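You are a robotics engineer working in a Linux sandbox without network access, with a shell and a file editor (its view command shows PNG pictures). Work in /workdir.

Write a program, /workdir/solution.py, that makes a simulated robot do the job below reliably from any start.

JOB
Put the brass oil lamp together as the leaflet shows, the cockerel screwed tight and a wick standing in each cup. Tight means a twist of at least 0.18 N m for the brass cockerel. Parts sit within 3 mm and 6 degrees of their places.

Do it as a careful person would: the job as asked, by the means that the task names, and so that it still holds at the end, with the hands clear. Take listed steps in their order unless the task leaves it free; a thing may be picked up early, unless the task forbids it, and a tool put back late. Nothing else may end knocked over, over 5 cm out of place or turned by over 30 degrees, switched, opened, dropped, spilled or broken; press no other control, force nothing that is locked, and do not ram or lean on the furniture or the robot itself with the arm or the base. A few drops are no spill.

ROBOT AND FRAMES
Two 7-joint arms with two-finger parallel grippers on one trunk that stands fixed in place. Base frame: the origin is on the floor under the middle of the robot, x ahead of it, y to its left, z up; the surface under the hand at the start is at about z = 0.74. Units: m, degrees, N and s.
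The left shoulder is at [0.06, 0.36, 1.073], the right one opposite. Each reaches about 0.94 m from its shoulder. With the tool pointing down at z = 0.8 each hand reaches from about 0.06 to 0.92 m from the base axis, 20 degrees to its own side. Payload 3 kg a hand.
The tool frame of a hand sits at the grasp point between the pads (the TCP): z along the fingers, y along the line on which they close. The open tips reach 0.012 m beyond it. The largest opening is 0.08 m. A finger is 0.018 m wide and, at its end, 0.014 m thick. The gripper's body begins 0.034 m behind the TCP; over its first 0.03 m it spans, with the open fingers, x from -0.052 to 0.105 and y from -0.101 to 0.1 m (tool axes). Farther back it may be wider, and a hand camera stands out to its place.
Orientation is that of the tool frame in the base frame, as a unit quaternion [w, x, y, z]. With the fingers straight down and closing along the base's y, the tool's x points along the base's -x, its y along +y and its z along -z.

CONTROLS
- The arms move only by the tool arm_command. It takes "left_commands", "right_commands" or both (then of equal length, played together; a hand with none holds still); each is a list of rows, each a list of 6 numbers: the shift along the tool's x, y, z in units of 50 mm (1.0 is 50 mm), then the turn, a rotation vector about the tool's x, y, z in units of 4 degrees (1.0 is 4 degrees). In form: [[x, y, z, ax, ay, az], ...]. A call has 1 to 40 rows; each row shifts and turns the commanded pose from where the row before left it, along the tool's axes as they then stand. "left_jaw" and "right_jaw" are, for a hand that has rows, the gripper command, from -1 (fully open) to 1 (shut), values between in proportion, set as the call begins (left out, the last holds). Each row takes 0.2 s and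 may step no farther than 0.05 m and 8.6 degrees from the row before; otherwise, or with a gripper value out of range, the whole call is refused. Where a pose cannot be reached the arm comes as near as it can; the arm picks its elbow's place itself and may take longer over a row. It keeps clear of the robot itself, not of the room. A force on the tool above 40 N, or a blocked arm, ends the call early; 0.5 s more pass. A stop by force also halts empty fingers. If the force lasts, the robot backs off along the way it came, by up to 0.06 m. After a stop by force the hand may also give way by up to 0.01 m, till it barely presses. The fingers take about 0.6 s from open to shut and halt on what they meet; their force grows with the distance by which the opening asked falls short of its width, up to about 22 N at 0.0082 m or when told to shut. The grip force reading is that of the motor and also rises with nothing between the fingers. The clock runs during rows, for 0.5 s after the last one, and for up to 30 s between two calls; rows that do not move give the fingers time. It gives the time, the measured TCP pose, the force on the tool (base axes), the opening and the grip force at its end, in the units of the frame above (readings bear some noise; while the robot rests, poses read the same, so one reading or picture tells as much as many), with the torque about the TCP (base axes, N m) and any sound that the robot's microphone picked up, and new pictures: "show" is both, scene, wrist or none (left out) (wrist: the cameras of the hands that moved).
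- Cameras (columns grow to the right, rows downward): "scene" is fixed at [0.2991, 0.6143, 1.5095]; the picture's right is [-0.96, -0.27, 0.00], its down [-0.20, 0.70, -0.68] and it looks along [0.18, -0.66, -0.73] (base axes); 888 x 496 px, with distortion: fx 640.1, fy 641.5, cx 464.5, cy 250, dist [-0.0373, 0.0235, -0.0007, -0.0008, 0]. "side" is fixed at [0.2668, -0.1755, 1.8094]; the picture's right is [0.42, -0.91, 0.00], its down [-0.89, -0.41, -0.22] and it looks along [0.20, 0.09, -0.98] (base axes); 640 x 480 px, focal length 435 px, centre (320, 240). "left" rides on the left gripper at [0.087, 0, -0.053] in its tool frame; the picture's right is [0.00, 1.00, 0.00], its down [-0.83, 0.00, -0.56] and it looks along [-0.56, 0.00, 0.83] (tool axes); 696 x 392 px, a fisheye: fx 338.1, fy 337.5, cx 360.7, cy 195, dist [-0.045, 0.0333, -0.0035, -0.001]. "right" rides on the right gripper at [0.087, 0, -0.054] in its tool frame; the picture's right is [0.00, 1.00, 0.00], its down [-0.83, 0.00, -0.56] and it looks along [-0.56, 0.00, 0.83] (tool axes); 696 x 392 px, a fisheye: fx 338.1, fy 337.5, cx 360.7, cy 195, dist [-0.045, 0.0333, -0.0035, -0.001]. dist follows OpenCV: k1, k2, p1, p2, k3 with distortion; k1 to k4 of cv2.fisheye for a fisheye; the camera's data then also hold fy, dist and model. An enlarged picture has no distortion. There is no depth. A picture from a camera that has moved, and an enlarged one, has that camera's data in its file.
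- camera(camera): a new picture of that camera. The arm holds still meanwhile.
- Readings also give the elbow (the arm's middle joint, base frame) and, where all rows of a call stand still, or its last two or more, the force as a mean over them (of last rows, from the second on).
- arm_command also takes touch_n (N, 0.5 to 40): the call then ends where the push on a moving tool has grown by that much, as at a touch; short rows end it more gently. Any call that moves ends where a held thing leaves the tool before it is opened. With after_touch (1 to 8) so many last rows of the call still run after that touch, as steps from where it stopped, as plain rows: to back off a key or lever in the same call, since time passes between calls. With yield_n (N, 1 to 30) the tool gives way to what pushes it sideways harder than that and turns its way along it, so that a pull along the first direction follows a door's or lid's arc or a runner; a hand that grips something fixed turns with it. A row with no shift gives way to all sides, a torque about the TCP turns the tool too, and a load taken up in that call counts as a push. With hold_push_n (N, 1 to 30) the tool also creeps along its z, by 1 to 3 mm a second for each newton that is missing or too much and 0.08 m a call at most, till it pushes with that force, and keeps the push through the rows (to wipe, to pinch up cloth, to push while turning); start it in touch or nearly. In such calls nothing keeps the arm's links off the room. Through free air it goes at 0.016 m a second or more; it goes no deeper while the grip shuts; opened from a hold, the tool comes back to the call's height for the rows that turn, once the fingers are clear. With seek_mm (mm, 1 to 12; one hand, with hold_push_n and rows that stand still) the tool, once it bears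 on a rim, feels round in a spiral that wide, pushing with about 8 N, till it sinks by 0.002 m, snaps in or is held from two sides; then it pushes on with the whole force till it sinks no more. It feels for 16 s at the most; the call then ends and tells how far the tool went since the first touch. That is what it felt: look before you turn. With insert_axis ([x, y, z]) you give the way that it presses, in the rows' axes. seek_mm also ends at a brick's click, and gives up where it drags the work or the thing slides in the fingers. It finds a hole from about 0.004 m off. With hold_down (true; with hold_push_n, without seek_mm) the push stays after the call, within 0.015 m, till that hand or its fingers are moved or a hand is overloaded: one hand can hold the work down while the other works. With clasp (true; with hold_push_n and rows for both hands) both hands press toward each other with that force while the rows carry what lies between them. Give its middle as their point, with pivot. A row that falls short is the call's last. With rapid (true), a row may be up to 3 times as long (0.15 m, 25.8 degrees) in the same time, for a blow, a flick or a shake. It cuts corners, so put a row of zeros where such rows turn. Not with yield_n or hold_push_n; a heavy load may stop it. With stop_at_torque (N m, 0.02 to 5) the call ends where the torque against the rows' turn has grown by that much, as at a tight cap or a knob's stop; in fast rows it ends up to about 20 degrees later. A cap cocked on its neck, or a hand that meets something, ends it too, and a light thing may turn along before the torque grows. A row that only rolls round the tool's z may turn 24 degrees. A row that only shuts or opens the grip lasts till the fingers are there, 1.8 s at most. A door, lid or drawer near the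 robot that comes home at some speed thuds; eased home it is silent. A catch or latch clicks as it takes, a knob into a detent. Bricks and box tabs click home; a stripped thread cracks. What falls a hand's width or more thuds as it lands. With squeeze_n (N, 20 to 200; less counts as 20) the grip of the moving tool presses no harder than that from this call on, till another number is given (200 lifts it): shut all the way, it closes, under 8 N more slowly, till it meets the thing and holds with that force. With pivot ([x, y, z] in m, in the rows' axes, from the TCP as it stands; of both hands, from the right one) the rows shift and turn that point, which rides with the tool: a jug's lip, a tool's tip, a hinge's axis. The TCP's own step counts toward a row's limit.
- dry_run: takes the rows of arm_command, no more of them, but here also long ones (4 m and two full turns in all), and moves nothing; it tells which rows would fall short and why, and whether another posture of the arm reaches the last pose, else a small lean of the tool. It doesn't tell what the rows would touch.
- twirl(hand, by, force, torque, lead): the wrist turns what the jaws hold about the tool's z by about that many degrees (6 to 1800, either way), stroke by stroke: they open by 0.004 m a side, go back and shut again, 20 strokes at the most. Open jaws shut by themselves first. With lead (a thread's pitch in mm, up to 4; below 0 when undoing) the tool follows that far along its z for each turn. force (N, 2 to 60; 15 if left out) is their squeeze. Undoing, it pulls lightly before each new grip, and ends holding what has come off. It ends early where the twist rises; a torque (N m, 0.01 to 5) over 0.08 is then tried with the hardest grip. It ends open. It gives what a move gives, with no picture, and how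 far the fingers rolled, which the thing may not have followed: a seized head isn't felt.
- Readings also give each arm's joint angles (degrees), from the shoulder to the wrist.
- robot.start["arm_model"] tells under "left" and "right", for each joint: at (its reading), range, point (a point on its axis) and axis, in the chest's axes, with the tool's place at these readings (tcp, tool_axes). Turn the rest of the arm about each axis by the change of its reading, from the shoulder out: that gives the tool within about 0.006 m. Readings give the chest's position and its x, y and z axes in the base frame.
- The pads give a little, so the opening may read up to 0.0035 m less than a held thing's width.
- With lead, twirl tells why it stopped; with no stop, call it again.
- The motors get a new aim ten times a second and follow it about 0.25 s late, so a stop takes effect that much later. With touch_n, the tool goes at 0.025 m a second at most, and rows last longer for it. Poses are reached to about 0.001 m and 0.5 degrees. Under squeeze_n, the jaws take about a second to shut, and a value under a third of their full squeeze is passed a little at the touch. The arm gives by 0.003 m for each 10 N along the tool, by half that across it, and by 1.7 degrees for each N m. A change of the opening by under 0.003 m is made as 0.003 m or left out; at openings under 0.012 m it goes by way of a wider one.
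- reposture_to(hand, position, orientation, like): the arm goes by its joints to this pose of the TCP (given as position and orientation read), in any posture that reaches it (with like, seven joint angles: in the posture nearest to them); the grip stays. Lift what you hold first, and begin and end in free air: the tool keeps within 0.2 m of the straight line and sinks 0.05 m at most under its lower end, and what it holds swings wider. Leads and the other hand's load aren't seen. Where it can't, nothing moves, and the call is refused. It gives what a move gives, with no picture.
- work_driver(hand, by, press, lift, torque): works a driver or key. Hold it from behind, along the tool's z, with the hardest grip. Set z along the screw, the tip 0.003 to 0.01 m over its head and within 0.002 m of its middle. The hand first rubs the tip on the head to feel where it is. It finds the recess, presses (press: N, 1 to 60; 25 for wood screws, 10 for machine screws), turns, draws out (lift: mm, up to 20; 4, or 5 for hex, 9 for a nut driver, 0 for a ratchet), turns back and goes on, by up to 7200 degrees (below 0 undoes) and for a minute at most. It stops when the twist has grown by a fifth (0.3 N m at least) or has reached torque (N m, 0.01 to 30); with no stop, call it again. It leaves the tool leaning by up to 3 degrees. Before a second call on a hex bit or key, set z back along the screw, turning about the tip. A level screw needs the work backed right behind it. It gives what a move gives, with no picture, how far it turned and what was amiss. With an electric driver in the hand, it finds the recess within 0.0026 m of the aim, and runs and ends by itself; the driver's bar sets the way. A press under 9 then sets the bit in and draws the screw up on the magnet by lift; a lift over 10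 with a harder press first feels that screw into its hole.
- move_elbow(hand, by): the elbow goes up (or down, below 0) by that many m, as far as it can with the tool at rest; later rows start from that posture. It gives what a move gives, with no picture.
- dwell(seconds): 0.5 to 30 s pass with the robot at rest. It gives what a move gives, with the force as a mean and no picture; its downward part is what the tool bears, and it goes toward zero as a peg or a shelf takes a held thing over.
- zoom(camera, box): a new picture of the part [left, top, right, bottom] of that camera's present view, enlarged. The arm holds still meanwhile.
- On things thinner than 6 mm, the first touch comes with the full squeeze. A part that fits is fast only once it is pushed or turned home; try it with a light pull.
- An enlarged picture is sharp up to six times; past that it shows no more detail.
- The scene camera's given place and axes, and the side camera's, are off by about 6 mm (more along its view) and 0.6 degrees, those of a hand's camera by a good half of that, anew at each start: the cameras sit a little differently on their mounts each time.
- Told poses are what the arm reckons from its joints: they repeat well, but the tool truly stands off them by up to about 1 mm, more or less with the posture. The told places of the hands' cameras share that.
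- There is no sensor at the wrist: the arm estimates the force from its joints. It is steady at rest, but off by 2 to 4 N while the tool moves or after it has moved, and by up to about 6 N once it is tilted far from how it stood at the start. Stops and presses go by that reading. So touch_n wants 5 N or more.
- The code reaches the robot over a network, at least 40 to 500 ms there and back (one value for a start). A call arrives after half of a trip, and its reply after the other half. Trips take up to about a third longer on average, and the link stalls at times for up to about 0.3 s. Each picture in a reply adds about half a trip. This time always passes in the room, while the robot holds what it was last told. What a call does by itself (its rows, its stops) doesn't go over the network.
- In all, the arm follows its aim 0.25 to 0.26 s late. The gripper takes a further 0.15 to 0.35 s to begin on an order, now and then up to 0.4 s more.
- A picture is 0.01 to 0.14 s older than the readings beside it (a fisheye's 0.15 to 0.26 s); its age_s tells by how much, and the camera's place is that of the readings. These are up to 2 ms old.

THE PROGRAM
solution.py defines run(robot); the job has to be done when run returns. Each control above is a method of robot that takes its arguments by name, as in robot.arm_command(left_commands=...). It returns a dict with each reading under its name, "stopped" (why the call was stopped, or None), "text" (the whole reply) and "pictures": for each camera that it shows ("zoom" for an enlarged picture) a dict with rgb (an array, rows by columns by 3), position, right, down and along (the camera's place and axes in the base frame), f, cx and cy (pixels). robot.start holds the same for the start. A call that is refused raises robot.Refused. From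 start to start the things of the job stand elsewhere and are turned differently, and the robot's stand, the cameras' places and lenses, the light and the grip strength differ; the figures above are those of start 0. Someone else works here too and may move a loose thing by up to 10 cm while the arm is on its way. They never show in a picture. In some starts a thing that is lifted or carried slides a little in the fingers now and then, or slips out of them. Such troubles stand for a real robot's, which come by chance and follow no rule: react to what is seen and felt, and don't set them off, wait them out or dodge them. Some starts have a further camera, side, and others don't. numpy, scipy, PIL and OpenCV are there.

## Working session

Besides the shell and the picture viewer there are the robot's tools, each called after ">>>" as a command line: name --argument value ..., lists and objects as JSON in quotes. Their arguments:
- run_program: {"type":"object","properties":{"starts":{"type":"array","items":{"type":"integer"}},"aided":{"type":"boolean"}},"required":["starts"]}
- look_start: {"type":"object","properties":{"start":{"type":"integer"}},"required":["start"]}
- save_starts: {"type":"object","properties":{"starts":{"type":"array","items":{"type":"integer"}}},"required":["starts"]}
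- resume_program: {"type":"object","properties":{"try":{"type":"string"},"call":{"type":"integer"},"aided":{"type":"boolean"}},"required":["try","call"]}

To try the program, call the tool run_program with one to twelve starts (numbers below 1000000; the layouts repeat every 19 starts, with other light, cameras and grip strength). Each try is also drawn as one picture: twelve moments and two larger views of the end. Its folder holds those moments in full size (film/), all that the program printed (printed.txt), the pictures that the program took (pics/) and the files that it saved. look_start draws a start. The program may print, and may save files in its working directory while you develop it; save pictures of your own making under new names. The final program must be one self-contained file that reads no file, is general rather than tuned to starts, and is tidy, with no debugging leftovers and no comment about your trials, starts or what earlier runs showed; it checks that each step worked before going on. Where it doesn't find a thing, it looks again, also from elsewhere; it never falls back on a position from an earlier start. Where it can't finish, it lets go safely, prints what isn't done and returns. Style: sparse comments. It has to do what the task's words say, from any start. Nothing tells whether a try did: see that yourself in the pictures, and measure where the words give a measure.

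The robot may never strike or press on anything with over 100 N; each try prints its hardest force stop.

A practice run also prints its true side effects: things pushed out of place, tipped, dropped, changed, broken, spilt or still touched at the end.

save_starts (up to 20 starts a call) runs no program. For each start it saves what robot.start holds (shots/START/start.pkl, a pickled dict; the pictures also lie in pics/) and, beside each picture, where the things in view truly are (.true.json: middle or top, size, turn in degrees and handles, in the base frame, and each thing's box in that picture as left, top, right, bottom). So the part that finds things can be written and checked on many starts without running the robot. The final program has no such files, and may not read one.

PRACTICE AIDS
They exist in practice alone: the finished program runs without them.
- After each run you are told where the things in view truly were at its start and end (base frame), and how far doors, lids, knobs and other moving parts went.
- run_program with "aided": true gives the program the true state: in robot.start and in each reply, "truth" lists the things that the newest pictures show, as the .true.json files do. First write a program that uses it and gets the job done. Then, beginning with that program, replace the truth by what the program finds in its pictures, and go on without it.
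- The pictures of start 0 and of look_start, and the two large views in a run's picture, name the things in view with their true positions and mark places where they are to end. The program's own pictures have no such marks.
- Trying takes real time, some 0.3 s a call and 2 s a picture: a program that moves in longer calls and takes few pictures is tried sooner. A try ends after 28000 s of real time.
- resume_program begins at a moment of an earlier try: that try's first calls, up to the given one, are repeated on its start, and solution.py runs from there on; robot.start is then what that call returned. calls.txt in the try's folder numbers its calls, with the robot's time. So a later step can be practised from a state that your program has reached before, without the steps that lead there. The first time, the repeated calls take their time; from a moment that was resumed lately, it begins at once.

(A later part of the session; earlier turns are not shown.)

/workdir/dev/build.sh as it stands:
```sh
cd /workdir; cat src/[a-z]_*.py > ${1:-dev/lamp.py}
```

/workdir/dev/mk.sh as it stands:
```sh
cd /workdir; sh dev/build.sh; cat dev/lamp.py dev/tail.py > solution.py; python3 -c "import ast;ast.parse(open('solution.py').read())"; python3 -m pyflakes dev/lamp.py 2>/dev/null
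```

>>> resume_program --try "024_start126" --call 421 --aided true

```text
start 126: the program ran to its end; ended at 750 s after 33 calls; force stops 0; side effects: none; picture: runs/025_start126/film.png
truly, at the start (base frame, m): lamp foot middle [0.575, -0.02, 0.831], turned 18.0 degrees; bulbous stem middle [0.402, 0.171, 0.768], turned -91.0 degrees; five-armed crown middle [0.622, 0.235, 0.751], turned -96.0 degrees; ribbed stem middle [0.503, 0.232, 0.761], turned -125.0 degrees; oil cup middle [0.432, 0.078, 0.751], turned -123.0 degrees; cotton wick middle [0.674, -0.332, 0.757], turned -136.0 degrees; oil cup middle [0.408, -0.06, 0.751], turned -10.0 degrees; cotton wick middle [0.409, -0.114, 0.757], turned 116.0 degrees; oil cup middle [0.703, 0.035, 0.751], turned -16.0 degrees; cotton wick middle [0.727, -0.221, 0.757], turned -118.0 degrees; oil cup middle [0.483, -0.298, 0.751], turned 79.0 degrees; cotton wick middle [0.674, -0.136, 0.757], turned -140.0 degrees; oil cup middle [0.659, -0.194, 0.751], turned 122.0 degrees; cotton wick middle [0.715, -0.102, 0.757], turned 107.0 degrees; brass cockerel middle [0.465, 0.169, 0.774], turned 50.0 degrees; sieve disc middle [0.505, 0.38, 0.752], turned 90.0 degrees
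truly, at the end (base frame, m): lamp foot middle [0.574, -0.021, 0.831], turned 18.0 degrees; bulbous stem middle [0.575, -0.021, 0.818], turned -91.0 degrees; five-armed crown middle [0.578, -0.016, 0.857], turned -29.0 degrees; ribbed stem middle [0.575, -0.021, 0.889], turned 130.0 degrees; oil cup middle [0.582, -0.087, 0.856], turned -56.0 degrees; cotton wick middle [0.529, 0.027, 0.873], turned -65.0 degrees; oil cup middle [0.639, -0.034, 0.856], turned 84.0 degrees; cotton wick middle [0.606, 0.036, 0.873], turned 27.0 degrees; oil cup middle [0.607, 0.036, 0.856], turned -16.0 degrees; cotton wick middle [0.514, -0.05, 0.873], turned -138.0 degrees; oil cup middle [0.53, 0.027, 0.856], turned 107.0 degrees; cotton wick middle [0.583, -0.087, 0.873], turned -134.0 degrees; oil cup middle [0.515, -0.048, 0.856], turned 102.0 degrees; cotton wick middle [0.639, -0.034, 0.873], turned 81.0 degrees; brass cockerel middle [0.575, -0.021, 0.944], turned 145.0 degrees; red box left front ear middle [0.457, -0.613, 0.741], turned to -0.0 degrees (shut 90.0, open 0.0)
truly, parts that move: red box left front ear turns from 90 (shut) to 0 (open) degrees: -0 at the start, -0 to -0 on the way, -0 at the end
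heading -57.9547322734162 0.7028851280253421
gap 0.0078 Mz by degree -0.26 -0.54 -0.52 -0.50 -0.48 -0.47 -0.45 -0.43 -0.44 -0.43 -0.41 -0.38 -0.35 -0.31 -0.30 -0.27 -0.25 -0.28 -0.31 -0.28 -0.31 -0.31 -0.34 -0.30
drop -0.19999999999999998
```

```bash
cd /workdir && sh dev/mk.sh && cmp dev/lamp.py dev/final_024.py
```

```text
(no output)
```

>>> run_program --starts '[132,133,134,135,136,137,138,139,140,141,142,143]' --aided true

```text
start 132: the program ran to its end; ended at 697 s after 415 calls; force stops 0; side effects: none; picture: runs/026_start132/film.png
truly, at the start (base frame, m): lamp foot middle [0.643, 0.06, 0.831], turned 90.0 degrees; bulbous stem middle [0.571, 0.335, 0.768], turned -128.0 degrees; five-armed crown middle [0.764, 0.254, 0.751], turned -153.0 degrees; ribbed stem middle [0.512, 0.176, 0.761], turned 108.0 degrees; oil cup middle [0.764, -0.06, 0.751], turned -9.0 degrees; cotton wick middle [0.516, -0.254, 0.757], turned -55.0 degrees; oil cup middle [0.447, 0.13, 0.751], turned 26.0 degrees; cotton wick middle [0.765, 0.123, 0.757], turned -146.0 degrees; oil cup middle [0.465, -0.017, 0.751], turned -52.0 degrees; cotton wick middle [0.53, -0.172, 0.757], turned 80.0 degrees; oil cup middle [0.534, 0.084, 0.751], turned -2.0 degrees; cotton wick middle [0.726, -0.175, 0.757], turned 45.0 degrees; oil cup middle [0.606, -0.197, 0.751], turned 80.0 degrees; cotton wick middle [0.558, -0.051, 0.757], turned 89.0 degrees; brass cockerel middle [0.459, 0.289, 0.774], turned 49.0 degrees; pittu tube middle [0.735, 0.43, 0.802], turned 90.0 degrees
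truly, at the end (base frame, m): lamp foot middle [0.642, 0.061, 0.831], turned 90.0 degrees; bulbous stem middle [0.642, 0.061, 0.818], turned -149.0 degrees; five-armed crown middle [0.646, 0.057, 0.857], turned -139.0 degrees; ribbed stem middle [0.643, 0.061, 0.889], turned 102.0 degrees; oil cup middle [0.578, 0.076, 0.856], turned -112.0 degrees; cotton wick middle [0.578, 0.076, 0.873], turned 7.0 degrees; oil cup middle [0.703, 0.087, 0.856], turned -56.0 degrees; cotton wick middle [0.636, 0.127, 0.873], turned -126.0 degrees; oil cup middle [0.686, 0.012, 0.856], turned 20.0 degrees; cotton wick middle [0.703, 0.087, 0.873], turned 29.0 degrees; oil cup middle [0.609, 0.004, 0.856], turned 57.0 degrees; cotton wick middle [0.686, 0.012, 0.873], turned 131.0 degrees; oil cup middle [0.636, 0.127, 0.856], turned 52.0 degrees; cotton wick middle [0.609, 0.003, 0.873], turned 87.0 degrees; brass cockerel middle [0.643, 0.061, 0.944], turned 137.0 degrees; red box inner wall middle [0.451, -0.67, 0.741], turned to 0.0 degrees (shut 90.0, open 0.0)
truly, parts that move: red box inner wall turns from 90 (shut) to 0 (open) degrees: 0 at the start, 0 to 0 on the way, 0 at the end
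DONE 415 calls 696.6 s

start 133: the program ran to its end; ended at 745 s after 421 calls; force stops 0; side effects: none; picture: runs/026_start133/film.png
truly, at the start (base frame, m): lamp foot middle [0.524, -0.005, 0.831], turned 175.0 degrees; bulbous stem middle [0.392, 0.044, 0.768], turned 140.0 degrees; five-armed crown middle [0.599, 0.192, 0.751], turned 74.0 degrees; ribbed stem middle [0.366, -0.021, 0.761], turned 21.0 degrees; oil cup middle [0.659, -0.188, 0.751], turned 59.0 degrees; cotton wick middle [0.626, -0.089, 0.757], turned -165.0 degrees; oil cup middle [0.349, -0.237, 0.751], turned 101.0 degrees; cotton wick middle [0.427, -0.231, 0.757], turned 33.0 degrees; oil cup middle [0.358, -0.107, 0.751], turned 69.0 degrees; cotton wick middle [0.544, -0.301, 0.757], turned 96.0 degrees; oil cup middle [0.574, -0.168, 0.751], turned 7.0 degrees; cotton wick middle [0.463, -0.113, 0.757], turned -157.0 degrees; oil cup middle [0.53, -0.242, 0.751], turned 3.0 degrees; cotton wick middle [0.588, -0.243, 0.757], turned 151.0 degrees; brass cockerel middle [0.305, 0.11, 0.774], turned -74.0 degrees; biscuit middle [0.459, -0.439, 0.756], turned -90.0 degrees
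truly, at the end (base frame, m): lamp foot middle [0.523, -0.005, 0.831], turned 175.0 degrees; bulbous stem middle [0.523, -0.005, 0.818], turned 140.0 degrees; five-armed crown middle [0.519, -0.001, 0.857], turned 54.0 degrees; ribbed stem middle [0.523, -0.005, 0.889], turned -41.0 degrees; oil cup middle [0.59, -0.005, 0.856], turned -136.0 degrees; cotton wick middle [0.543, -0.068, 0.873], turned 169.0 degrees; oil cup middle [0.545, 0.057, 0.856], turned 66.0 degrees; cotton wick middle [0.59, -0.006, 0.873], turned 31.0 degrees; oil cup middle [0.471, 0.035, 0.856], turned 77.0 degrees; cotton wick middle [0.471, 0.035, 0.873], turned 104.0 degrees; oil cup middle [0.47, -0.043, 0.856], turned -3.0 degrees; cotton wick middle [0.47, -0.043, 0.873], turned 149.0 degrees; oil cup middle [0.544, -0.067, 0.856], turned -26.0 degrees; cotton wick middle [0.545, 0.058, 0.873], turned 44.0 degrees; brass cockerel middle [0.523, -0.005, 0.944], turned -53.0 degrees; oil cake middle [0.418, -0.511, 0.762], turned -90.0 degrees
DONE 421 calls 744.7 s

start 134: the program ran to its end; ended at 936 s after 532 calls; force stops 0; side effects: none; picture: runs/026_start134/film.png
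truly, at the start (base frame, m): lamp foot middle [0.568, 0.043, 0.831], turned 91.0 degrees; bulbous stem middle [0.445, 0.176, 0.768], turned 83.0 degrees; five-armed crown middle [0.615, 0.241, 0.751], turned -103.0 degrees; ribbed stem middle [0.431, 0.113, 0.761], turned -114.0 degrees; oil cup middle [0.407, -0.239, 0.751], turned -71.0 degrees; cotton wick middle [0.407, -0.119, 0.757], turned 57.0 degrees; oil cup middle [0.411, -0.048, 0.751], turned -82.0 degrees; cotton wick middle [0.386, 0.006, 0.757], turned -5.0 degrees; oil cup middle [0.694, -0.263, 0.751], turned 13.0 degrees; cotton wick middle [0.677, -0.079, 0.757], turned 78.0 degrees; oil cup middle [0.541, -0.176, 0.751], turned -23.0 degrees; cotton wick middle [0.664, 0.002, 0.757], turned 11.0 degrees; oil cup middle [0.641, -0.182, 0.751], turned 149.0 degrees; cotton wick middle [0.61, -0.25, 0.757], turned 101.0 degrees; brass cockerel middle [0.343, 0.233, 0.774], turned -19.0 degrees; biscuit middle [0.509, -0.389, 0.756], turned -90.0 degrees
truly, at the end (base frame, m): lamp foot middle [0.569, 0.041, 0.831], turned 90.0 degrees; bulbous stem middle [0.569, 0.041, 0.818], turned 80.0 degrees; five-armed crown middle [0.575, 0.042, 0.857], turned -79.0 degrees; ribbed stem middle [0.569, 0.041, 0.889], turned -133.0 degrees; oil cup middle [0.51, 0.068, 0.856], turned 10.0 degrees; cotton wick middle [0.578, 0.106, 0.873], turned 66.0 degrees; oil cup middle [0.634, 0.054, 0.856], turned 155.0 degrees; cotton wick middle [0.634, 0.052, 0.873], turned -145.0 degrees; oil cup middle [0.601, -0.017, 0.856], turned -167.0 degrees; cotton wick middle [0.523, -0.008, 0.873], turned -41.0 degrees; oil cup middle [0.577, 0.106, 0.856], turned -119.0 degrees; cotton wick middle [0.601, -0.018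, 0.873], turned -139.0 degrees; oil cup middle [0.524, -0.007, 0.856], turned 151.0 degrees; cotton wick middle [0.51, 0.068, 0.873], turned 127.0 degrees; brass cockerel middle [0.569, 0.042, 0.944], turned -74.0 degrees; red box left front ear middle [0.407, -0.563, 0.741], turned to -0.0 degrees (shut 90.0, open 0.0)
truly, parts that move: red box left front ear turns from 90 (shut) to 0 (open) degrees: -0 at the start, -0 to -0 on the way, -0 at the end
Setback: the cup has moved.
DONE 532 calls 936.2 s

start 135: the program ran to its end; ended at 778 s after 448 calls; force stops 0; side effects: none; picture: runs/026_start135/film.png
truly, at the start (base frame, m): lamp foot middle [0.678, 0.056, 0.831], turned -35.0 degrees; bulbous stem middle [0.493, 0.037, 0.768], turned 99.0 degrees; five-armed crown middle [0.716, 0.294, 0.751], turned -89.0 degrees; ribbed stem middle [0.396, 0.022, 0.761], turned 63.0 degrees; oil cup middle [0.411, 0.195, 0.751], turned -113.0 degrees; cotton wick middle [0.734, -0.204, 0.757], turned -163.0 degrees; oil cup middle [0.62, -0.261, 0.751], turned -56.0 degrees; cotton wick middle [0.772, -0.203, 0.757], turned -85.0 degrees; oil cup middle [0.391, -0.143, 0.751], turned 143.0 degrees; cotton wick middle [0.455, -0.215, 0.757], turned -146.0 degrees; oil cup middle [0.415, -0.066, 0.751], turned -135.0 degrees; cotton wick middle [0.639, -0.187, 0.757], turned 87.0 degrees; oil cup middle [0.592, -0.129, 0.751], turned -80.0 degrees; cotton wick middle [0.782, -0.279, 0.757], turned -103.0 degrees; brass cockerel middle [0.476, 0.115, 0.774], turned -145.0 degrees; biscuit middle [0.559, -0.389, 0.756], turned -90.0 degrees
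truly, at the end (base frame, m): lamp foot middle [0.678, 0.055, 0.831], turned -35.0 degrees; bulbous stem middle [0.679, 0.055, 0.818], turned 104.0 degrees; five-armed crown middle [0.683, 0.051, 0.857], turned -127.0 degrees; ribbed stem middle [0.678, 0.055, 0.889], turned 83.0 degrees; oil cup middle [0.658, 0.118, 0.856], turned -96.0 degrees; cotton wick middle [0.657, -0.007, 0.873], turned -61.0 degrees; oil cup middle [0.731, 0.015, 0.856], turned 117.0 degrees; cotton wick middle [0.613, 0.057, 0.873], turned -56.0 degrees; oil cup middle [0.657, -0.007, 0.856], turned 124.0 degrees; cotton wick middle [0.658, 0.117, 0.873], turned -127.0 degrees; oil cup middle [0.732, 0.094, 0.856], turned 171.0 degrees; cotton wick middle [0.732, 0.095, 0.873], turned 17.0 degrees; oil cup middle [0.612, 0.057, 0.856], turned -6.0 degrees; cotton wick middle [0.731, 0.015, 0.873], turned 100.0 degrees; brass cockerel middle [0.678, 0.055, 0.944], turned -53.0 degrees; red box left front ear middle [0.457, -0.563, 0.741], turned to -0.0 degrees (shut 90.0, open 0.0)
truly, parts that move: red box left front ear turns from 90 (shut) to 0 (open) degrees: -0 at the start, -0 to -0 on the way, -0 at the end
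DONE 448 calls 777.9 s

start 136: the program ran to its end; ended at 777 s after 428 calls; force stops 0; side effects: none; picture: runs/026_start136/film.png
truly, at the start (base frame, m): lamp foot middle [0.438, -0.034, 0.831], turned -5.0 degrees; bulbous stem middle [0.49, -0.22, 0.768], turned -86.0 degrees; five-armed crown middle [0.629, 0.169, 0.751], turned -102.0 degrees; ribbed stem middle [0.356, 0.14, 0.761], turned 49.0 degrees; oil cup middle [0.696, 0.015, 0.751], turned 160.0 degrees; cotton wick middle [0.407, -0.311, 0.757], turned 163.0 degrees; oil cup middle [0.593, -0.244, 0.751], turned 84.0 degrees; cotton wick middle [0.554, -0.005, 0.757], turned 28.0 degrees; oil cup middle [0.628, -0.038, 0.751], turned 92.0 degrees; cotton wick middle [0.678, -0.132, 0.757], turned 148.0 degrees; oil cup middle [0.561, -0.129, 0.751], turned -144.0 degrees; cotton wick middle [0.512, -0.292, 0.757], turned 5.0 degrees; oil cup middle [0.35, -0.165, 0.751], turned 57.0 degrees; cotton wick middle [0.655, -0.233, 0.757], turned -28.0 degrees; brass cockerel middle [0.435, 0.161, 0.774], turned -164.0 degrees; fudge middle [0.591, -0.439, 0.758], turned -6.0 degrees
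truly, at the end (base frame, m): lamp foot middle [0.435, -0.036, 0.831], turned -9.0 degrees; bulbous stem middle [0.435, -0.037, 0.818], turned -75.0 degrees; five-armed crown middle [0.441, -0.037, 0.857], turned -95.0 degrees; ribbed stem middle [0.435, -0.037, 0.889], turned 74.0 degrees; oil cup middle [0.385, 0.007, 0.856], turned 163.0 degrees; cotton wick middle [0.46, 0.025, 0.873], turned 154.0 degrees; oil cup middle [0.378, -0.071, 0.856], turned 115.0 degrees; cotton wick middle [0.5, -0.042, 0.873], turned -23.0 degrees; oil cup middle [0.46, 0.025, 0.856], turned 83.0 degrees; cotton wick middle [0.378, -0.072, 0.873], turned -168.0 degrees; oil cup middle [0.499, -0.042, 0.856], turned -104.0 degrees; cotton wick middle [0.385, 0.008, 0.873], turned 54.0 degrees; oil cup middle [0.449, -0.101, 0.856], turned 58.0 degrees; cotton wick middle [0.449, -0.101, 0.873], turned 38.0 degrees; brass cockerel middle [0.434, -0.036, 0.944], turned -60.0 degrees; red box left front ear middle [0.407, -0.613, 0.741], turned to -0.0 degrees (shut 90.0, open 0.0)
truly, parts that move: red box left front ear turns from 90 (shut) to 0 (open) degrees: -0 at the start, -0 to -0 on the way, -0 at the end
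DONE 428 calls 777.3 s

start 137: the program ran to its end; ended at 749 s after 459 calls; force stops 0; side effects: none; picture: runs/026_start137/film.png
truly, at the start (base frame, m): lamp foot middle [0.709, 0.117, 0.831], turned 174.0 degrees; bulbous stem middle [0.48, 0.38, 0.768], turned -83.0 degrees; five-armed crown middle [0.718, 0.354, 0.751], turned 8.0 degrees; ribbed stem middle [0.407, 0.144, 0.761], turned -157.0 degrees; oil cup middle [0.545, -0.077, 0.751], turned 88.0 degrees; cotton wick middle [0.584, 0.021, 0.757], turned -129.0 degrees; oil cup middle [0.413, -0.171, 0.751], turned 7.0 degrees; cotton wick middle [0.52, 0.01, 0.757], turned 89.0 degrees; oil cup middle [0.552, 0.11, 0.751], turned -5.0 degrees; cotton wick middle [0.453, -0.026, 0.757], turned -18.0 degrees; oil cup middle [0.471, 0.074, 0.751], turned 153.0 degrees; cotton wick middle [0.706, -0.1, 0.757], turned 2.0 degrees; oil cup middle [0.628, -0.113, 0.751], turned 164.0 degrees; cotton wick middle [0.697, -0.054, 0.757], turned -29.0 degrees; brass cockerel middle [0.5, 0.258, 0.774], turned 37.0 degrees; biscuit middle [0.559, -0.289, 0.756], turned -90.0 degrees
truly, at the end (base frame, m): lamp foot middle [0.71, 0.116, 0.831], turned 174.0 degrees; bulbous stem middle [0.71, 0.116, 0.818], turned -102.0 degrees; five-armed crown middle [0.709, 0.122, 0.857], turned 6.0 degrees; ribbed stem middle [0.709, 0.116, 0.889], turned -148.0 degrees; oil cup middle [0.677, 0.059, 0.856], turned 88.0 degrees; cotton wick middle [0.678, 0.059, 0.873], turned -131.0 degrees; oil cup middle [0.646, 0.129, 0.856], turned 88.0 degrees; cotton wick middle [0.646, 0.13, 0.873], turned 137.0 degrees; oil cup middle [0.754, 0.066, 0.856], turned 117.0 degrees; cotton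 wick middle [0.702, 0.182, 0.873], turned 22.0 degrees; oil cup middle [0.703, 0.181, 0.856], turned 129.0 degrees; cotton wick middle [0.77, 0.143, 0.873], turned -111.0 degrees; oil cup middle [0.771, 0.143, 0.856], turned 83.0 degrees; cotton wick middle [0.755, 0.065, 0.873], turned 22.0 degrees; brass cockerel middle [0.709, 0.116, 0.944], turned -20.0 degrees; red box inner wall middle [0.401, -0.57, 0.741], turned to 0.0 degrees (shut 90.0, open 0.0)
truly, parts that move: red box left front ear turns from 90 (shut) to 0 (open) degrees: -0 at the start, -0 to -0 on the way, -0 at the end; red box inner wall turns from 90 (shut) to 0 (open) degrees: 0 at the start, 0 to 0 on the way, 0 at the end
Setback: the cup has moved.
DONE 459 calls 749.0 s

start 138: the program ran to its end; ended at 1015 s after 601 calls; force stops 0; side effects: none; picture: runs/026_start138/film.png
truly, at the start (base frame, m): lamp foot middle [0.569, 0.098, 0.831], turned 88.0 degrees; bulbous stem middle [0.363, 0.355, 0.768], turned 88.0 degrees; five-armed crown middle [0.516, 0.307, 0.751], turned -170.0 degrees; ribbed stem middle [0.392, 0.114, 0.761], turned 136.0 degrees; oil cup middle [0.394, -0.22, 0.751], turned -114.0 degrees; cotton wick middle [0.449, 0.041, 0.757], turned -101.0 degrees; oil cup middle [0.76, -0.149, 0.751], turned -103.0 degrees; cotton wick middle [0.687, -0.087, 0.757], turned -18.0 degrees; oil cup middle [0.648, -0.235, 0.751], turned 137.0 degrees; cotton wick middle [0.343, -0.034, 0.757], turned 143.0 degrees; oil cup middle [0.516, -0.166, 0.751], turned -174.0 degrees; cotton wick middle [0.699, -0.17, 0.757], turned -116.0 degrees; oil cup middle [0.414, -0.079, 0.751], turned 81.0 degrees; cotton wick middle [0.577, -0.137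, 0.757], turned -86.0 degrees; brass cockerel middle [0.439, 0.177, 0.774], turned -77.0 degrees; biscuit middle [0.509, -0.339, 0.756], turned -90.0 degrees
truly, at the end (base frame, m): lamp foot middle [0.569, 0.098, 0.831], turned 88.0 degrees; bulbous stem middle [0.569, 0.097, 0.818], turned 73.0 degrees; five-armed crown middle [0.572, 0.092, 0.857], turned -151.0 degrees; ribbed stem middle [0.569, 0.097, 0.889], turned -152.0 degrees; oil cup middle [0.633, 0.11, 0.856], turned 168.0 degrees; cotton wick middle [0.509, 0.126, 0.873], turned -110.0 degrees; oil cup middle [0.601, 0.041, 0.856], turned -29.0 degrees; cotton wick middle [0.601, 0.042, 0.873], turned 52.0 degrees; oil cup middle [0.576, 0.163, 0.856], turned -83.0 degrees; cotton wick middle [0.576, 0.163, 0.873], turned 136.0 degrees; oil cup middle [0.509, 0.125, 0.856], turned -78.0 degrees; cotton wick middle [0.524, 0.049, 0.873], turned -68.0 degrees; oil cup middle [0.524, 0.049, 0.856], turned 54.0 degrees; cotton wick middle [0.632, 0.109, 0.873], turned 25.0 degrees; brass cockerel middle [0.568, 0.098, 0.944], turned -44.0 degrees; red box inner wall middle [0.351, -0.62, 0.741], turned to 0.0 degrees (shut 90.0, open 0.0)
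truly, parts that move: red box inner wall turns from 90 (shut) to 0 (open) degrees: 0 at the start, 0 to 0 on the way, 0 at the end
Setback: the crown has moved.
Setback: stopped in row 6 (left hand): the held thing left the tool; the commanded pose is now the measured one.
DONE 601 calls 1015.1 s

start 139: the program ran to its end; ended at 796 s after 503 calls; force stops 0; side effects: none; picture: runs/026_start139/film.png
truly, at the start (base frame, m): lamp foot middle [0.556, 0.042, 0.831], turned 92.0 degrees; bulbous stem middle [0.416, 0.198, 0.768], turned -128.0 degrees; five-armed crown middle [0.642, 0.279, 0.751], turned -4.0 degrees; ribbed stem middle [0.402, -0.101, 0.761], turned 62.0 degrees; oil cup middle [0.594, -0.083, 0.751], turned 58.0 degrees; cotton wick middle [0.71, -0.083, 0.757], turned -72.0 degrees; oil cup middle [0.632, 0.154, 0.751], turned 89.0 degrees; cotton wick middle [0.347, -0.276, 0.757], turned -101.0 degrees; oil cup middle [0.419, -0.253, 0.751], turned -116.0 degrees; cotton wick middle [0.704, -0.252, 0.757], turned 70.0 degrees; oil cup middle [0.507, -0.157, 0.751], turned 156.0 degrees; cotton wick middle [0.653, -0.119, 0.757], turned -20.0 degrees; oil cup middle [0.631, -0.213, 0.751], turned 63.0 degrees; cotton wick middle [0.719, 0.11, 0.757], turned 135.0 degrees; brass cockerel middle [0.359, 0.32, 0.774], turned 69.0 degrees; fudge middle [0.591, -0.389, 0.758], turned -6.0 degrees
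truly, at the end (base frame, m): lamp foot middle [0.556, 0.042, 0.831], turned 92.0 degrees; bulbous stem middle [0.556, 0.042, 0.818], turned -133.0 degrees; five-armed crown middle [0.55, 0.044, 0.857], turned 66.0 degrees; ribbed stem middle [0.556, 0.042, 0.889], turned 96.0 degrees; oil cup middle [0.588, -0.016, 0.856], turned 58.0 degrees; cotton wick middle [0.71, -0.083, 0.757], turned -72.0 degrees; oil cup middle [0.76, 0.157, 0.753], turned 97.0 degrees; cotton wick middle [0.347, -0.276, 0.757], turned -101.0 degrees; oil cup middle [0.62, 0.055, 0.856], turned 167.0 degrees; cotton wick middle [0.704, -0.252, 0.757], turned 70.0 degrees; oil cup middle [0.496, 0.069, 0.856], turned 161.0 degrees; cotton wick middle [0.653, -0.119, 0.757], turned -20.0 degrees; oil cup middle [0.512, -0.007, 0.856], turned -25.0 degrees; cotton wick middle [0.39, -0.001, 0.757], turned 46.0 degrees; brass cockerel middle [0.556, 0.042, 0.944], turned 107.0 degrees; red box left front ear middle [0.407, -0.563, 0.741], turned to -0.0 degrees (shut 90.0, open 0.0)
truly, parts that move: red box left front ear turns from 90 (shut) to 0 (open) degrees: -0 at the start, -0 to -0 on the way, -0 at the end
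Setback: stopped in row 4 (left hand): the held thing left the tool; the commanded pose is now the measured one.
Setback: stopped in row 4 (left hand): the held thing left the tool; the commanded pose is now the measured one.
Setback: stopped in row 6 (left hand): the held thing left the tool; the commanded pose is now the measured one.
Setback: the cup has moved.
Setback: no hand can bring the cup to its place.
Setback: no hand can bring the cup to its place.
Setback: no hand can bring the cup to its place.
^^^^^^^^^^^^^^^^^^^^^^^^^^^^^
SystemExit: too many setbacks

FAILED 503 calls 796.2 s

start 140: the program ran to its end; ended at 800 s after 445 calls; force stops 0; side effects: none; picture: runs/026_start140/film.png
truly, at the start (base frame, m): lamp foot middle [0.662, -0.006, 0.831], turned 95.0 degrees; bulbous stem middle [0.569, -0.159, 0.768], turned -127.0 degrees; five-armed crown middle [0.685, 0.219, 0.751], turned 164.0 degrees; ribbed stem middle [0.541, -0.086, 0.761], turned 81.0 degrees; oil cup middle [0.803, -0.034, 0.751], turned -177.0 degrees; cotton wick middle [0.685, -0.214, 0.757], turned -88.0 degrees; oil cup middle [0.697, -0.136, 0.751], turned 169.0 degrees; cotton wick middle [0.54, -0.03, 0.757], turned 119.0 degrees; oil cup middle [0.781, 0.071, 0.751], turned -143.0 degrees; cotton wick middle [0.753, -0.125, 0.757], turned -15.0 degrees; oil cup middle [0.457, -0.29, 0.751], turned -114.0 degrees; cotton wick middle [0.447, -0.125, 0.757], turned -84.0 degrees; oil cup middle [0.715, -0.299, 0.751], turned 150.0 degrees; cotton wick middle [0.438, -0.175, 0.757], turned 112.0 degrees; brass cockerel middle [0.448, -0.022, 0.774], turned -35.0 degrees; biscuit middle [0.609, -0.439, 0.756], turned -90.0 degrees
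truly, at the end (base frame, m): lamp foot middle [0.629, 0.03, 0.831], turned 95.0 degrees; bulbous stem middle [0.629, 0.03, 0.818], turned -106.0 degrees; five-armed crown middle [0.628, 0.036, 0.857], turned 18.0 degrees; ribbed stem middle [0.63, 0.03, 0.889], turned -19.0 degrees; oil cup middle [0.61, 0.092, 0.856], turned 110.0 degrees; cotton wick middle [0.609, -0.034, 0.873], turned -63.0 degrees; oil cup middle [0.682, -0.009, 0.856], turned -93.0 degrees; cotton wick middle [0.563, 0.03, 0.873], turned 107.0 degrees; oil cup middle [0.684, 0.068, 0.856], turned 177.0 degrees; cotton wick middle [0.682, -0.01, 0.873], turned 34.0 degrees; oil cup middle [0.563, 0.03, 0.856], turned -10.0 degrees; cotton wick middle [0.61, 0.093, 0.873], turned -83.0 degrees; oil cup middle [0.609, -0.033, 0.856], turned -94.0 degrees; cotton wick middle [0.685, 0.068, 0.873], turned 43.0 degrees; brass cockerel middle [0.629, 0.03, 0.944], turned -43.0 degrees; red box left front ear middle [0.507, -0.613, 0.741], turned to -0.0 degrees (shut 90.0, open 0.0)
truly, parts that move: red box left front ear turns from 90 (shut) to 0 (open) degrees: -0 at the start, -0 to -0 on the way, -0 at the end
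DONE 445 calls 800.3 s

start 141: the program ran to its end; ended at 874 s after 436 calls; force stops 0; side effects: none; picture: runs/026_start141/film.png
truly, at the start (base frame, m): lamp foot middle [0.682, -0.021, 0.831], turned 6.0 degrees; bulbous stem middle [0.476, 0.209, 0.768], turned 32.0 degrees; five-armed crown middle [0.667, 0.198, 0.751], turned 34.0 degrees; ribbed stem middle [0.461, -0.054, 0.761], turned -97.0 degrees; oil cup middle [0.532, -0.092, 0.751], turned 60.0 degrees; cotton wick middle [0.631, -0.125, 0.757], turned -83.0 degrees; oil cup middle [0.631, -0.185, 0.751], turned 110.0 degrees; cotton wick middle [0.708, -0.319, 0.757], turned -7.0 degrees; oil cup middle [0.431, 0.1, 0.751], turned -153.0 degrees; cotton wick middle [0.554, -0.34, 0.757], turned 177.0 degrees; oil cup middle [0.546, -0.013, 0.751], turned 174.0 degrees; cotton wick middle [0.687, -0.139, 0.757], turned 76.0 degrees; oil cup middle [0.785, -0.222, 0.751], turned -168.0 degrees; cotton wick middle [0.398, -0.314, 0.757], turned 42.0 degrees; brass cockerel middle [0.414, 0.322, 0.774], turned 18.0 degrees; biscuit middle [0.559, -0.439, 0.756], turned -90.0 degrees
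truly, at the end (base frame, m): lamp foot middle [0.682, -0.021, 0.831], turned 6.0 degrees; bulbous stem middle [0.682, -0.021, 0.818], turned 22.0 degrees; five-armed crown middle [0.68, -0.015, 0.857], turned 18.0 degrees; ribbed stem middle [0.682, -0.021, 0.889], turned -92.0 degrees; oil cup middle [0.734, -0.06, 0.856], turned 128.0 degrees; cotton wick middle [0.661, -0.083, 0.873], turned -99.0 degrees; oil cup middle [0.661, -0.083, 0.856], turned 136.0 degrees; cotton wick middle [0.735, -0.06, 0.873], turned 153.0 degrees; oil cup middle [0.662, 0.041, 0.856], turned -150.0 degrees; cotton wick middle [0.736, 0.017, 0.873], turned 158.0 degrees; oil cup middle [0.735, 0.017, 0.856], turned 109.0 degrees; cotton wick middle [0.615, -0.02, 0.873], turned 17.0 degrees; oil cup middle [0.616, -0.021, 0.856], turned 162.0 degrees; cotton wick middle [0.661, 0.042, 0.873], turned 59.0 degrees; brass cockerel middle [0.682, -0.02, 0.944], turned -48.0 degrees; red box left front ear middle [0.457, -0.613, 0.741], turned to -0.0 degrees (shut 90.0, open 0.0)
truly, parts that move: red box left front ear turns from 90 (shut) to 0 (open) degrees: -0 at the start, -0 to -0 on the way, -0 at the end
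DONE 436 calls 873.5 s

start 142: the program ran to its end; ended at 831 s after 443 calls; force stops 0; side effects: none; picture: runs/026_start142/film.png
truly, at the start (base frame, m): lamp foot middle [0.752, 0.021, 0.831], turned 170.0 degrees; bulbous stem middle [0.665, 0.156, 0.768], turned -8.0 degrees; five-armed crown middle [0.765, 0.306, 0.751], turned -179.0 degrees; ribbed stem middle [0.495, 0.28, 0.761], turned 159.0 degrees; oil cup middle [0.63, 0.239, 0.751], turned -172.0 degrees; cotton wick middle [0.693, -0.102, 0.757], turned -173.0 degrees; oil cup middle [0.783, -0.111, 0.751], turned 149.0 degrees; cotton wick middle [0.539, -0.047, 0.757], turned 167.0 degrees; oil cup middle [0.474, 0.156, 0.751], turned -49.0 degrees; cotton wick middle [0.751, -0.196, 0.757], turned -131.0 degrees; oil cup middle [0.469, 0.067, 0.751], turned -114.0 degrees; cotton wick middle [0.76, 0.194, 0.757], turned 47.0 degrees; oil cup middle [0.511, -0.116, 0.751], turned 169.0 degrees; cotton wick middle [0.572, -0.21, 0.757], turned 93.0 degrees; brass cockerel middle [0.638, 0.338, 0.774], turned 0.0 degrees; biscuit middle [0.609, -0.339, 0.756], turned -90.0 degrees
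truly, at the end (base frame, m): lamp foot middle [0.66, 0.027, 0.831], turned 170.0 degrees; bulbous stem middle [0.66, 0.028, 0.818], turned -18.0 degrees; five-armed crown middle [0.666, 0.024, 0.857], turned -127.0 degrees; ribbed stem middle [0.661, 0.027, 0.889], turned 147.0 degrees; oil cup middle [0.594, 0.028, 0.856], turned -129.0 degrees; cotton wick middle [0.594, 0.027, 0.873], turned 169.0 degrees; oil cup middle [0.713, -0.013, 0.856], turned -128.0 degrees; cotton wick middle [0.713, -0.012, 0.873], turned -154.0 degrees; oil cup middle [0.642, 0.091, 0.856], turned -62.0 degrees; cotton wick middle [0.64, -0.036, 0.873], turned -15.0 degrees; oil cup middle [0.715, 0.065, 0.856], turned 160.0 degrees; cotton wick middle [0.716, 0.066, 0.873], turned -24.0 degrees; oil cup middle [0.64, -0.036, 0.856], turned 180.0 degrees; cotton wick middle [0.642, 0.092, 0.873], turned 80.0 degrees; brass cockerel middle [0.66, 0.028, 0.944], turned -56.0 degrees; red box inner wall middle [0.451, -0.62, 0.741], turned to 0.0 degrees (shut 90.0, open 0.0)
truly, parts that move: red box left front ear turns from 90 (shut) to 0 (open) degrees: -0 at the start, -0 to -0 on the way, -0 at the end; red box inner wall turns from 90 (shut) to 0 (open) degrees: 0 at the start, 0 to 0 on the way, 0 at the end
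DONE 443 calls 830.6 s

start 143: the program ran to its end; ended at 995 s after 529 calls; force stops 0; side effects: none; picture: runs/026_start143/film.png
truly, at the start (base frame, m): lamp foot middle [0.637, 0.024, 0.831], turned 87.0 degrees; bulbous stem middle [0.497, -0.092, 0.768], turned 149.0 degrees; five-armed crown middle [0.673, 0.239, 0.751], turned -27.0 degrees; ribbed stem middle [0.532, 0.238, 0.761], turned -150.0 degrees; oil cup middle [0.506, -0.25, 0.751], turned -150.0 degrees; cotton wick middle [0.773, -0.156, 0.757], turned -160.0 degrees; oil cup middle [0.446, 0.069, 0.751], turned -62.0 degrees; cotton wick middle [0.495, -0.182, 0.757], turned -115.0 degrees; oil cup middle [0.833, 0.007, 0.751], turned 4.0 degrees; cotton wick middle [0.516, 0.007, 0.757], turned -164.0 degrees; oil cup middle [0.839, -0.074, 0.751], turned 144.0 degrees; cotton wick middle [0.798, 0.06, 0.757], turned 44.0 degrees; oil cup middle [0.623, -0.095, 0.751], turned 160.0 degrees; cotton wick middle [0.563, -0.211, 0.757], turned -98.0 degrees; brass cockerel middle [0.472, 0.378, 0.774], turned 156.0 degrees; sieve disc middle [0.555, 0.43, 0.752], turned 90.0 degrees
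truly, at the end (base frame, m): lamp foot middle [0.6, 0.03, 0.831], turned 86.0 degrees; bulbous stem middle [0.6, 0.031, 0.818], turned 160.0 degrees; five-armed crown middle [0.601, 0.037, 0.857], turned -7.0 degrees; ribbed stem middle [0.601, 0.031, 0.889], turned -169.0 degrees; oil cup middle [0.609, 0.097, 0.856], turned -142.0 degrees; cotton wick middle [0.556, -0.019, 0.873], turned -142.0 degrees; oil cup middle [0.665, 0.043, 0.856], turned -164.0 degrees; cotton wick middle [0.665, 0.043, 0.873], turned -164.0 degrees; oil cup middle [0.556, -0.018, 0.856], turned -74.0 degrees; cotton wick middle [0.54, 0.059, 0.873], turned -141.0 degrees; oil cup middle [0.54, 0.059, 0.856], turned 90.0 degrees; cotton wick middle [0.61, 0.097, 0.873], turned 20.0 degrees; oil cup middle [0.632, -0.027, 0.856], turned -160.0 degrees; cotton wick middle [0.632, -0.026, 0.873], turned 37.0 degrees; brass cockerel middle [0.601, 0.03, 0.944], turned 137.0 degrees; red box inner wall middle [0.451, -0.67, 0.741], turned to 0.0 degrees (shut 90.0, open 0.0)
truly, parts that move: red box inner wall turns from 90 (shut) to 0 (open) degrees: 0 at the start, 0 to 0 on the way, 0 at the end; red box left front ear turns from 90 (shut) to 0 (open) degrees: -0 at the start, -0 to -0 on the way, -0 at the end
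Setback: stopped in row 4 (right hand): the held thing left the tool; the commanded pose is now the measured one.
Setback: the cup has moved.
Setback: something is in the way of the wick.
DONE 529 calls 995.0 s
```

```bash
cd /workdir && cp dev/final_024.py solution.py; grep -n "TRUTH new\|SETBACK\|take \|close_look.*cup\|unblock\|draw_out\|way_aside" runs/026_start139/log.txt | tail -42 | cut -c1-190
```

```text
31:[83 136s]    TRUTH new cotton wick [0.39, -0.001, 0.757] tilt 0 [0.74, 0.774]
37:[88 144s] SETBACK stopped in row 4 (left hand): the held thing left the tool; the commanded pose is now the measured one
44:[114 174s] take crown left ease 1.20 (0.641 0.273 0.760 y-130 t-0) -> place 2 (0.556 0.043 0.891 y-60 t-0)
55:[133 211s] take ribbed stem left ease 1.20 (0.399 -0.101 0.773 y-105 t-0) -> place 3 (0.556 0.043 0.901 y-78 t-0)
61:[141 222s] SETBACK stopped in row 4 (left hand): the held thing left the tool; the commanded pose is now the measured one
62:[148 231s]    TRUTH new ribbed stem [0.397, -0.101, 0.761] tilt 0 [0.74, 0.782]
66:[164 246s] take ribbed stem left ease 1.20 (0.395 -0.101 0.773 y-90 t-0) -> place 3 (0.557 0.042 0.901 y-78 t-0)
78:[184 276s] take cockerel right ease 1.20 (0.358 0.323 0.790 y80 t-0) -> place 4 (0.556 0.043 0.960 y-213 t-0)
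134:[298 520s] take cup left ease 1.13 (0.631 0.153 0.759 y-105 t-18) -> place 6 (0.564 0.108 0.864 y-97 t-18)
136:[301 527s]    close_look -> cup r0.012 from 1.08/0 (0.631,0.153) 0.91/0 err(0.9 1.2 0.0) tilt0 0.1s
140:[307 535s] SETBACK stopped in row 6 (left hand): the held thing left the tool; the commanded pose is now the measured one
141:[314 542s]    TRUTH new oil cup [0.76, 0.157, 0.753] tilt 16 [0.735, 0.771]
149:[333 566s]    close_look -> cup r0.02 from 0.75/0 (0.756,0.157) 0.88/18 err(0.4 0.5 5.0) tilt16 6.0s
152:[335 566s] take cup left ease 1.13 (0.506 -0.159 0.759 y-30 t-18) -> place 7 (0.497 0.070 0.864 y-25 t-18)
154:[338 578s]    close_look -> cup r0.012 from 1.08/0 (0.506,-0.159) 0.90/0 err(-0.1 1.2 -0.0) tilt0 0.1s
163:[355 598s] take cup right ease 1.13 (0.593 -0.082 0.759 y-240 t-18) -> place 9 (0.588 -0.015 0.864 y-241 t-18)
166:[359 606s]    close_look -> cup r0.012 from 0.96/0 (0.593,-0.082) 0.92/0 err(1.4 -1.3 0.0) tilt0 0.1s
177:[377 628s] take cup left ease 1.13 (0.417 -0.255 0.759 y-90 t-18) -> place 5 (0.621 0.054 0.864 y-169 t-18)
179:[380 636s]    close_look -> cup r0.012 from 1.07/0 (0.417,-0.255) 0.90/0 err(1.3 2.0 0.0) tilt0 0.1s
180:[382 637s]    TRUTH new oil cup [0.426, -0.196, 0.751] tilt 0 [0.74, 0.762]
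182:[382 637s] SETBACK the cup has moved
187:[405 663s] take cup left ease 1.13 (0.423 -0.197 0.759 y-90 t-18) -> place 5 (0.621 0.056 0.864 y-169 t-18)
190:[409 673s]    close_look -> cup r0.012 from 0.91/0 (0.423,-0.197) 0.90/0 err(0.7 0.8 0.0) tilt0 0.1s
201:[427 698s] take cup right ease 1.13 (0.630 -0.213 0.759 y-225 t-18) -> place 8 (0.512 -0.006 0.864 y47 t-18)
204:[431 708s]    close_look -> cup r0.012 from 1.11/0 (0.630,-0.213) 0.88/0 err(0.2 -0.8 -0.0) tilt0 0.1s
213:[445 725s]    way_aside -> cup [0.759 0.156] None 0.5s
214:[445 725s]    unblock -> cup False 0.4s
215:[445 725s]    draw_out -> cup False 0.5s
216:[445 725s] SETBACK no hand can bring the cup to its place
220:[466 749s]    way_aside -> cup [0.758 0.156] None 0.4s
221:[466 749s]    unblock -> cup False 0.4s
222:[466 749s]    draw_out -> cup False 0.5s
223:[466 749s] SETBACK no hand can bring the cup to its place
228:[485 774s]    way_aside -> cup [0.758 0.156] None 0.4s
229:[485 774s]    unblock -> cup False 0.3s
230:[485 774s]    draw_out -> cup False 0.4s
231:[485 774s] SETBACK no hand can bring the cup to its place
235:[503 796s]    way_aside -> cup [0.76  0.156] None 0.4s
236:[503 796s]    unblock -> cup False 0.3s
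237:[503 796s]    draw_out -> cup False 0.4s
238:[503 796s] SETBACK no hand can bring the cup to its place
259:    if len(_S['set']) > _MAX_SETBACKS: raise SystemExit('too many setbacks')
```

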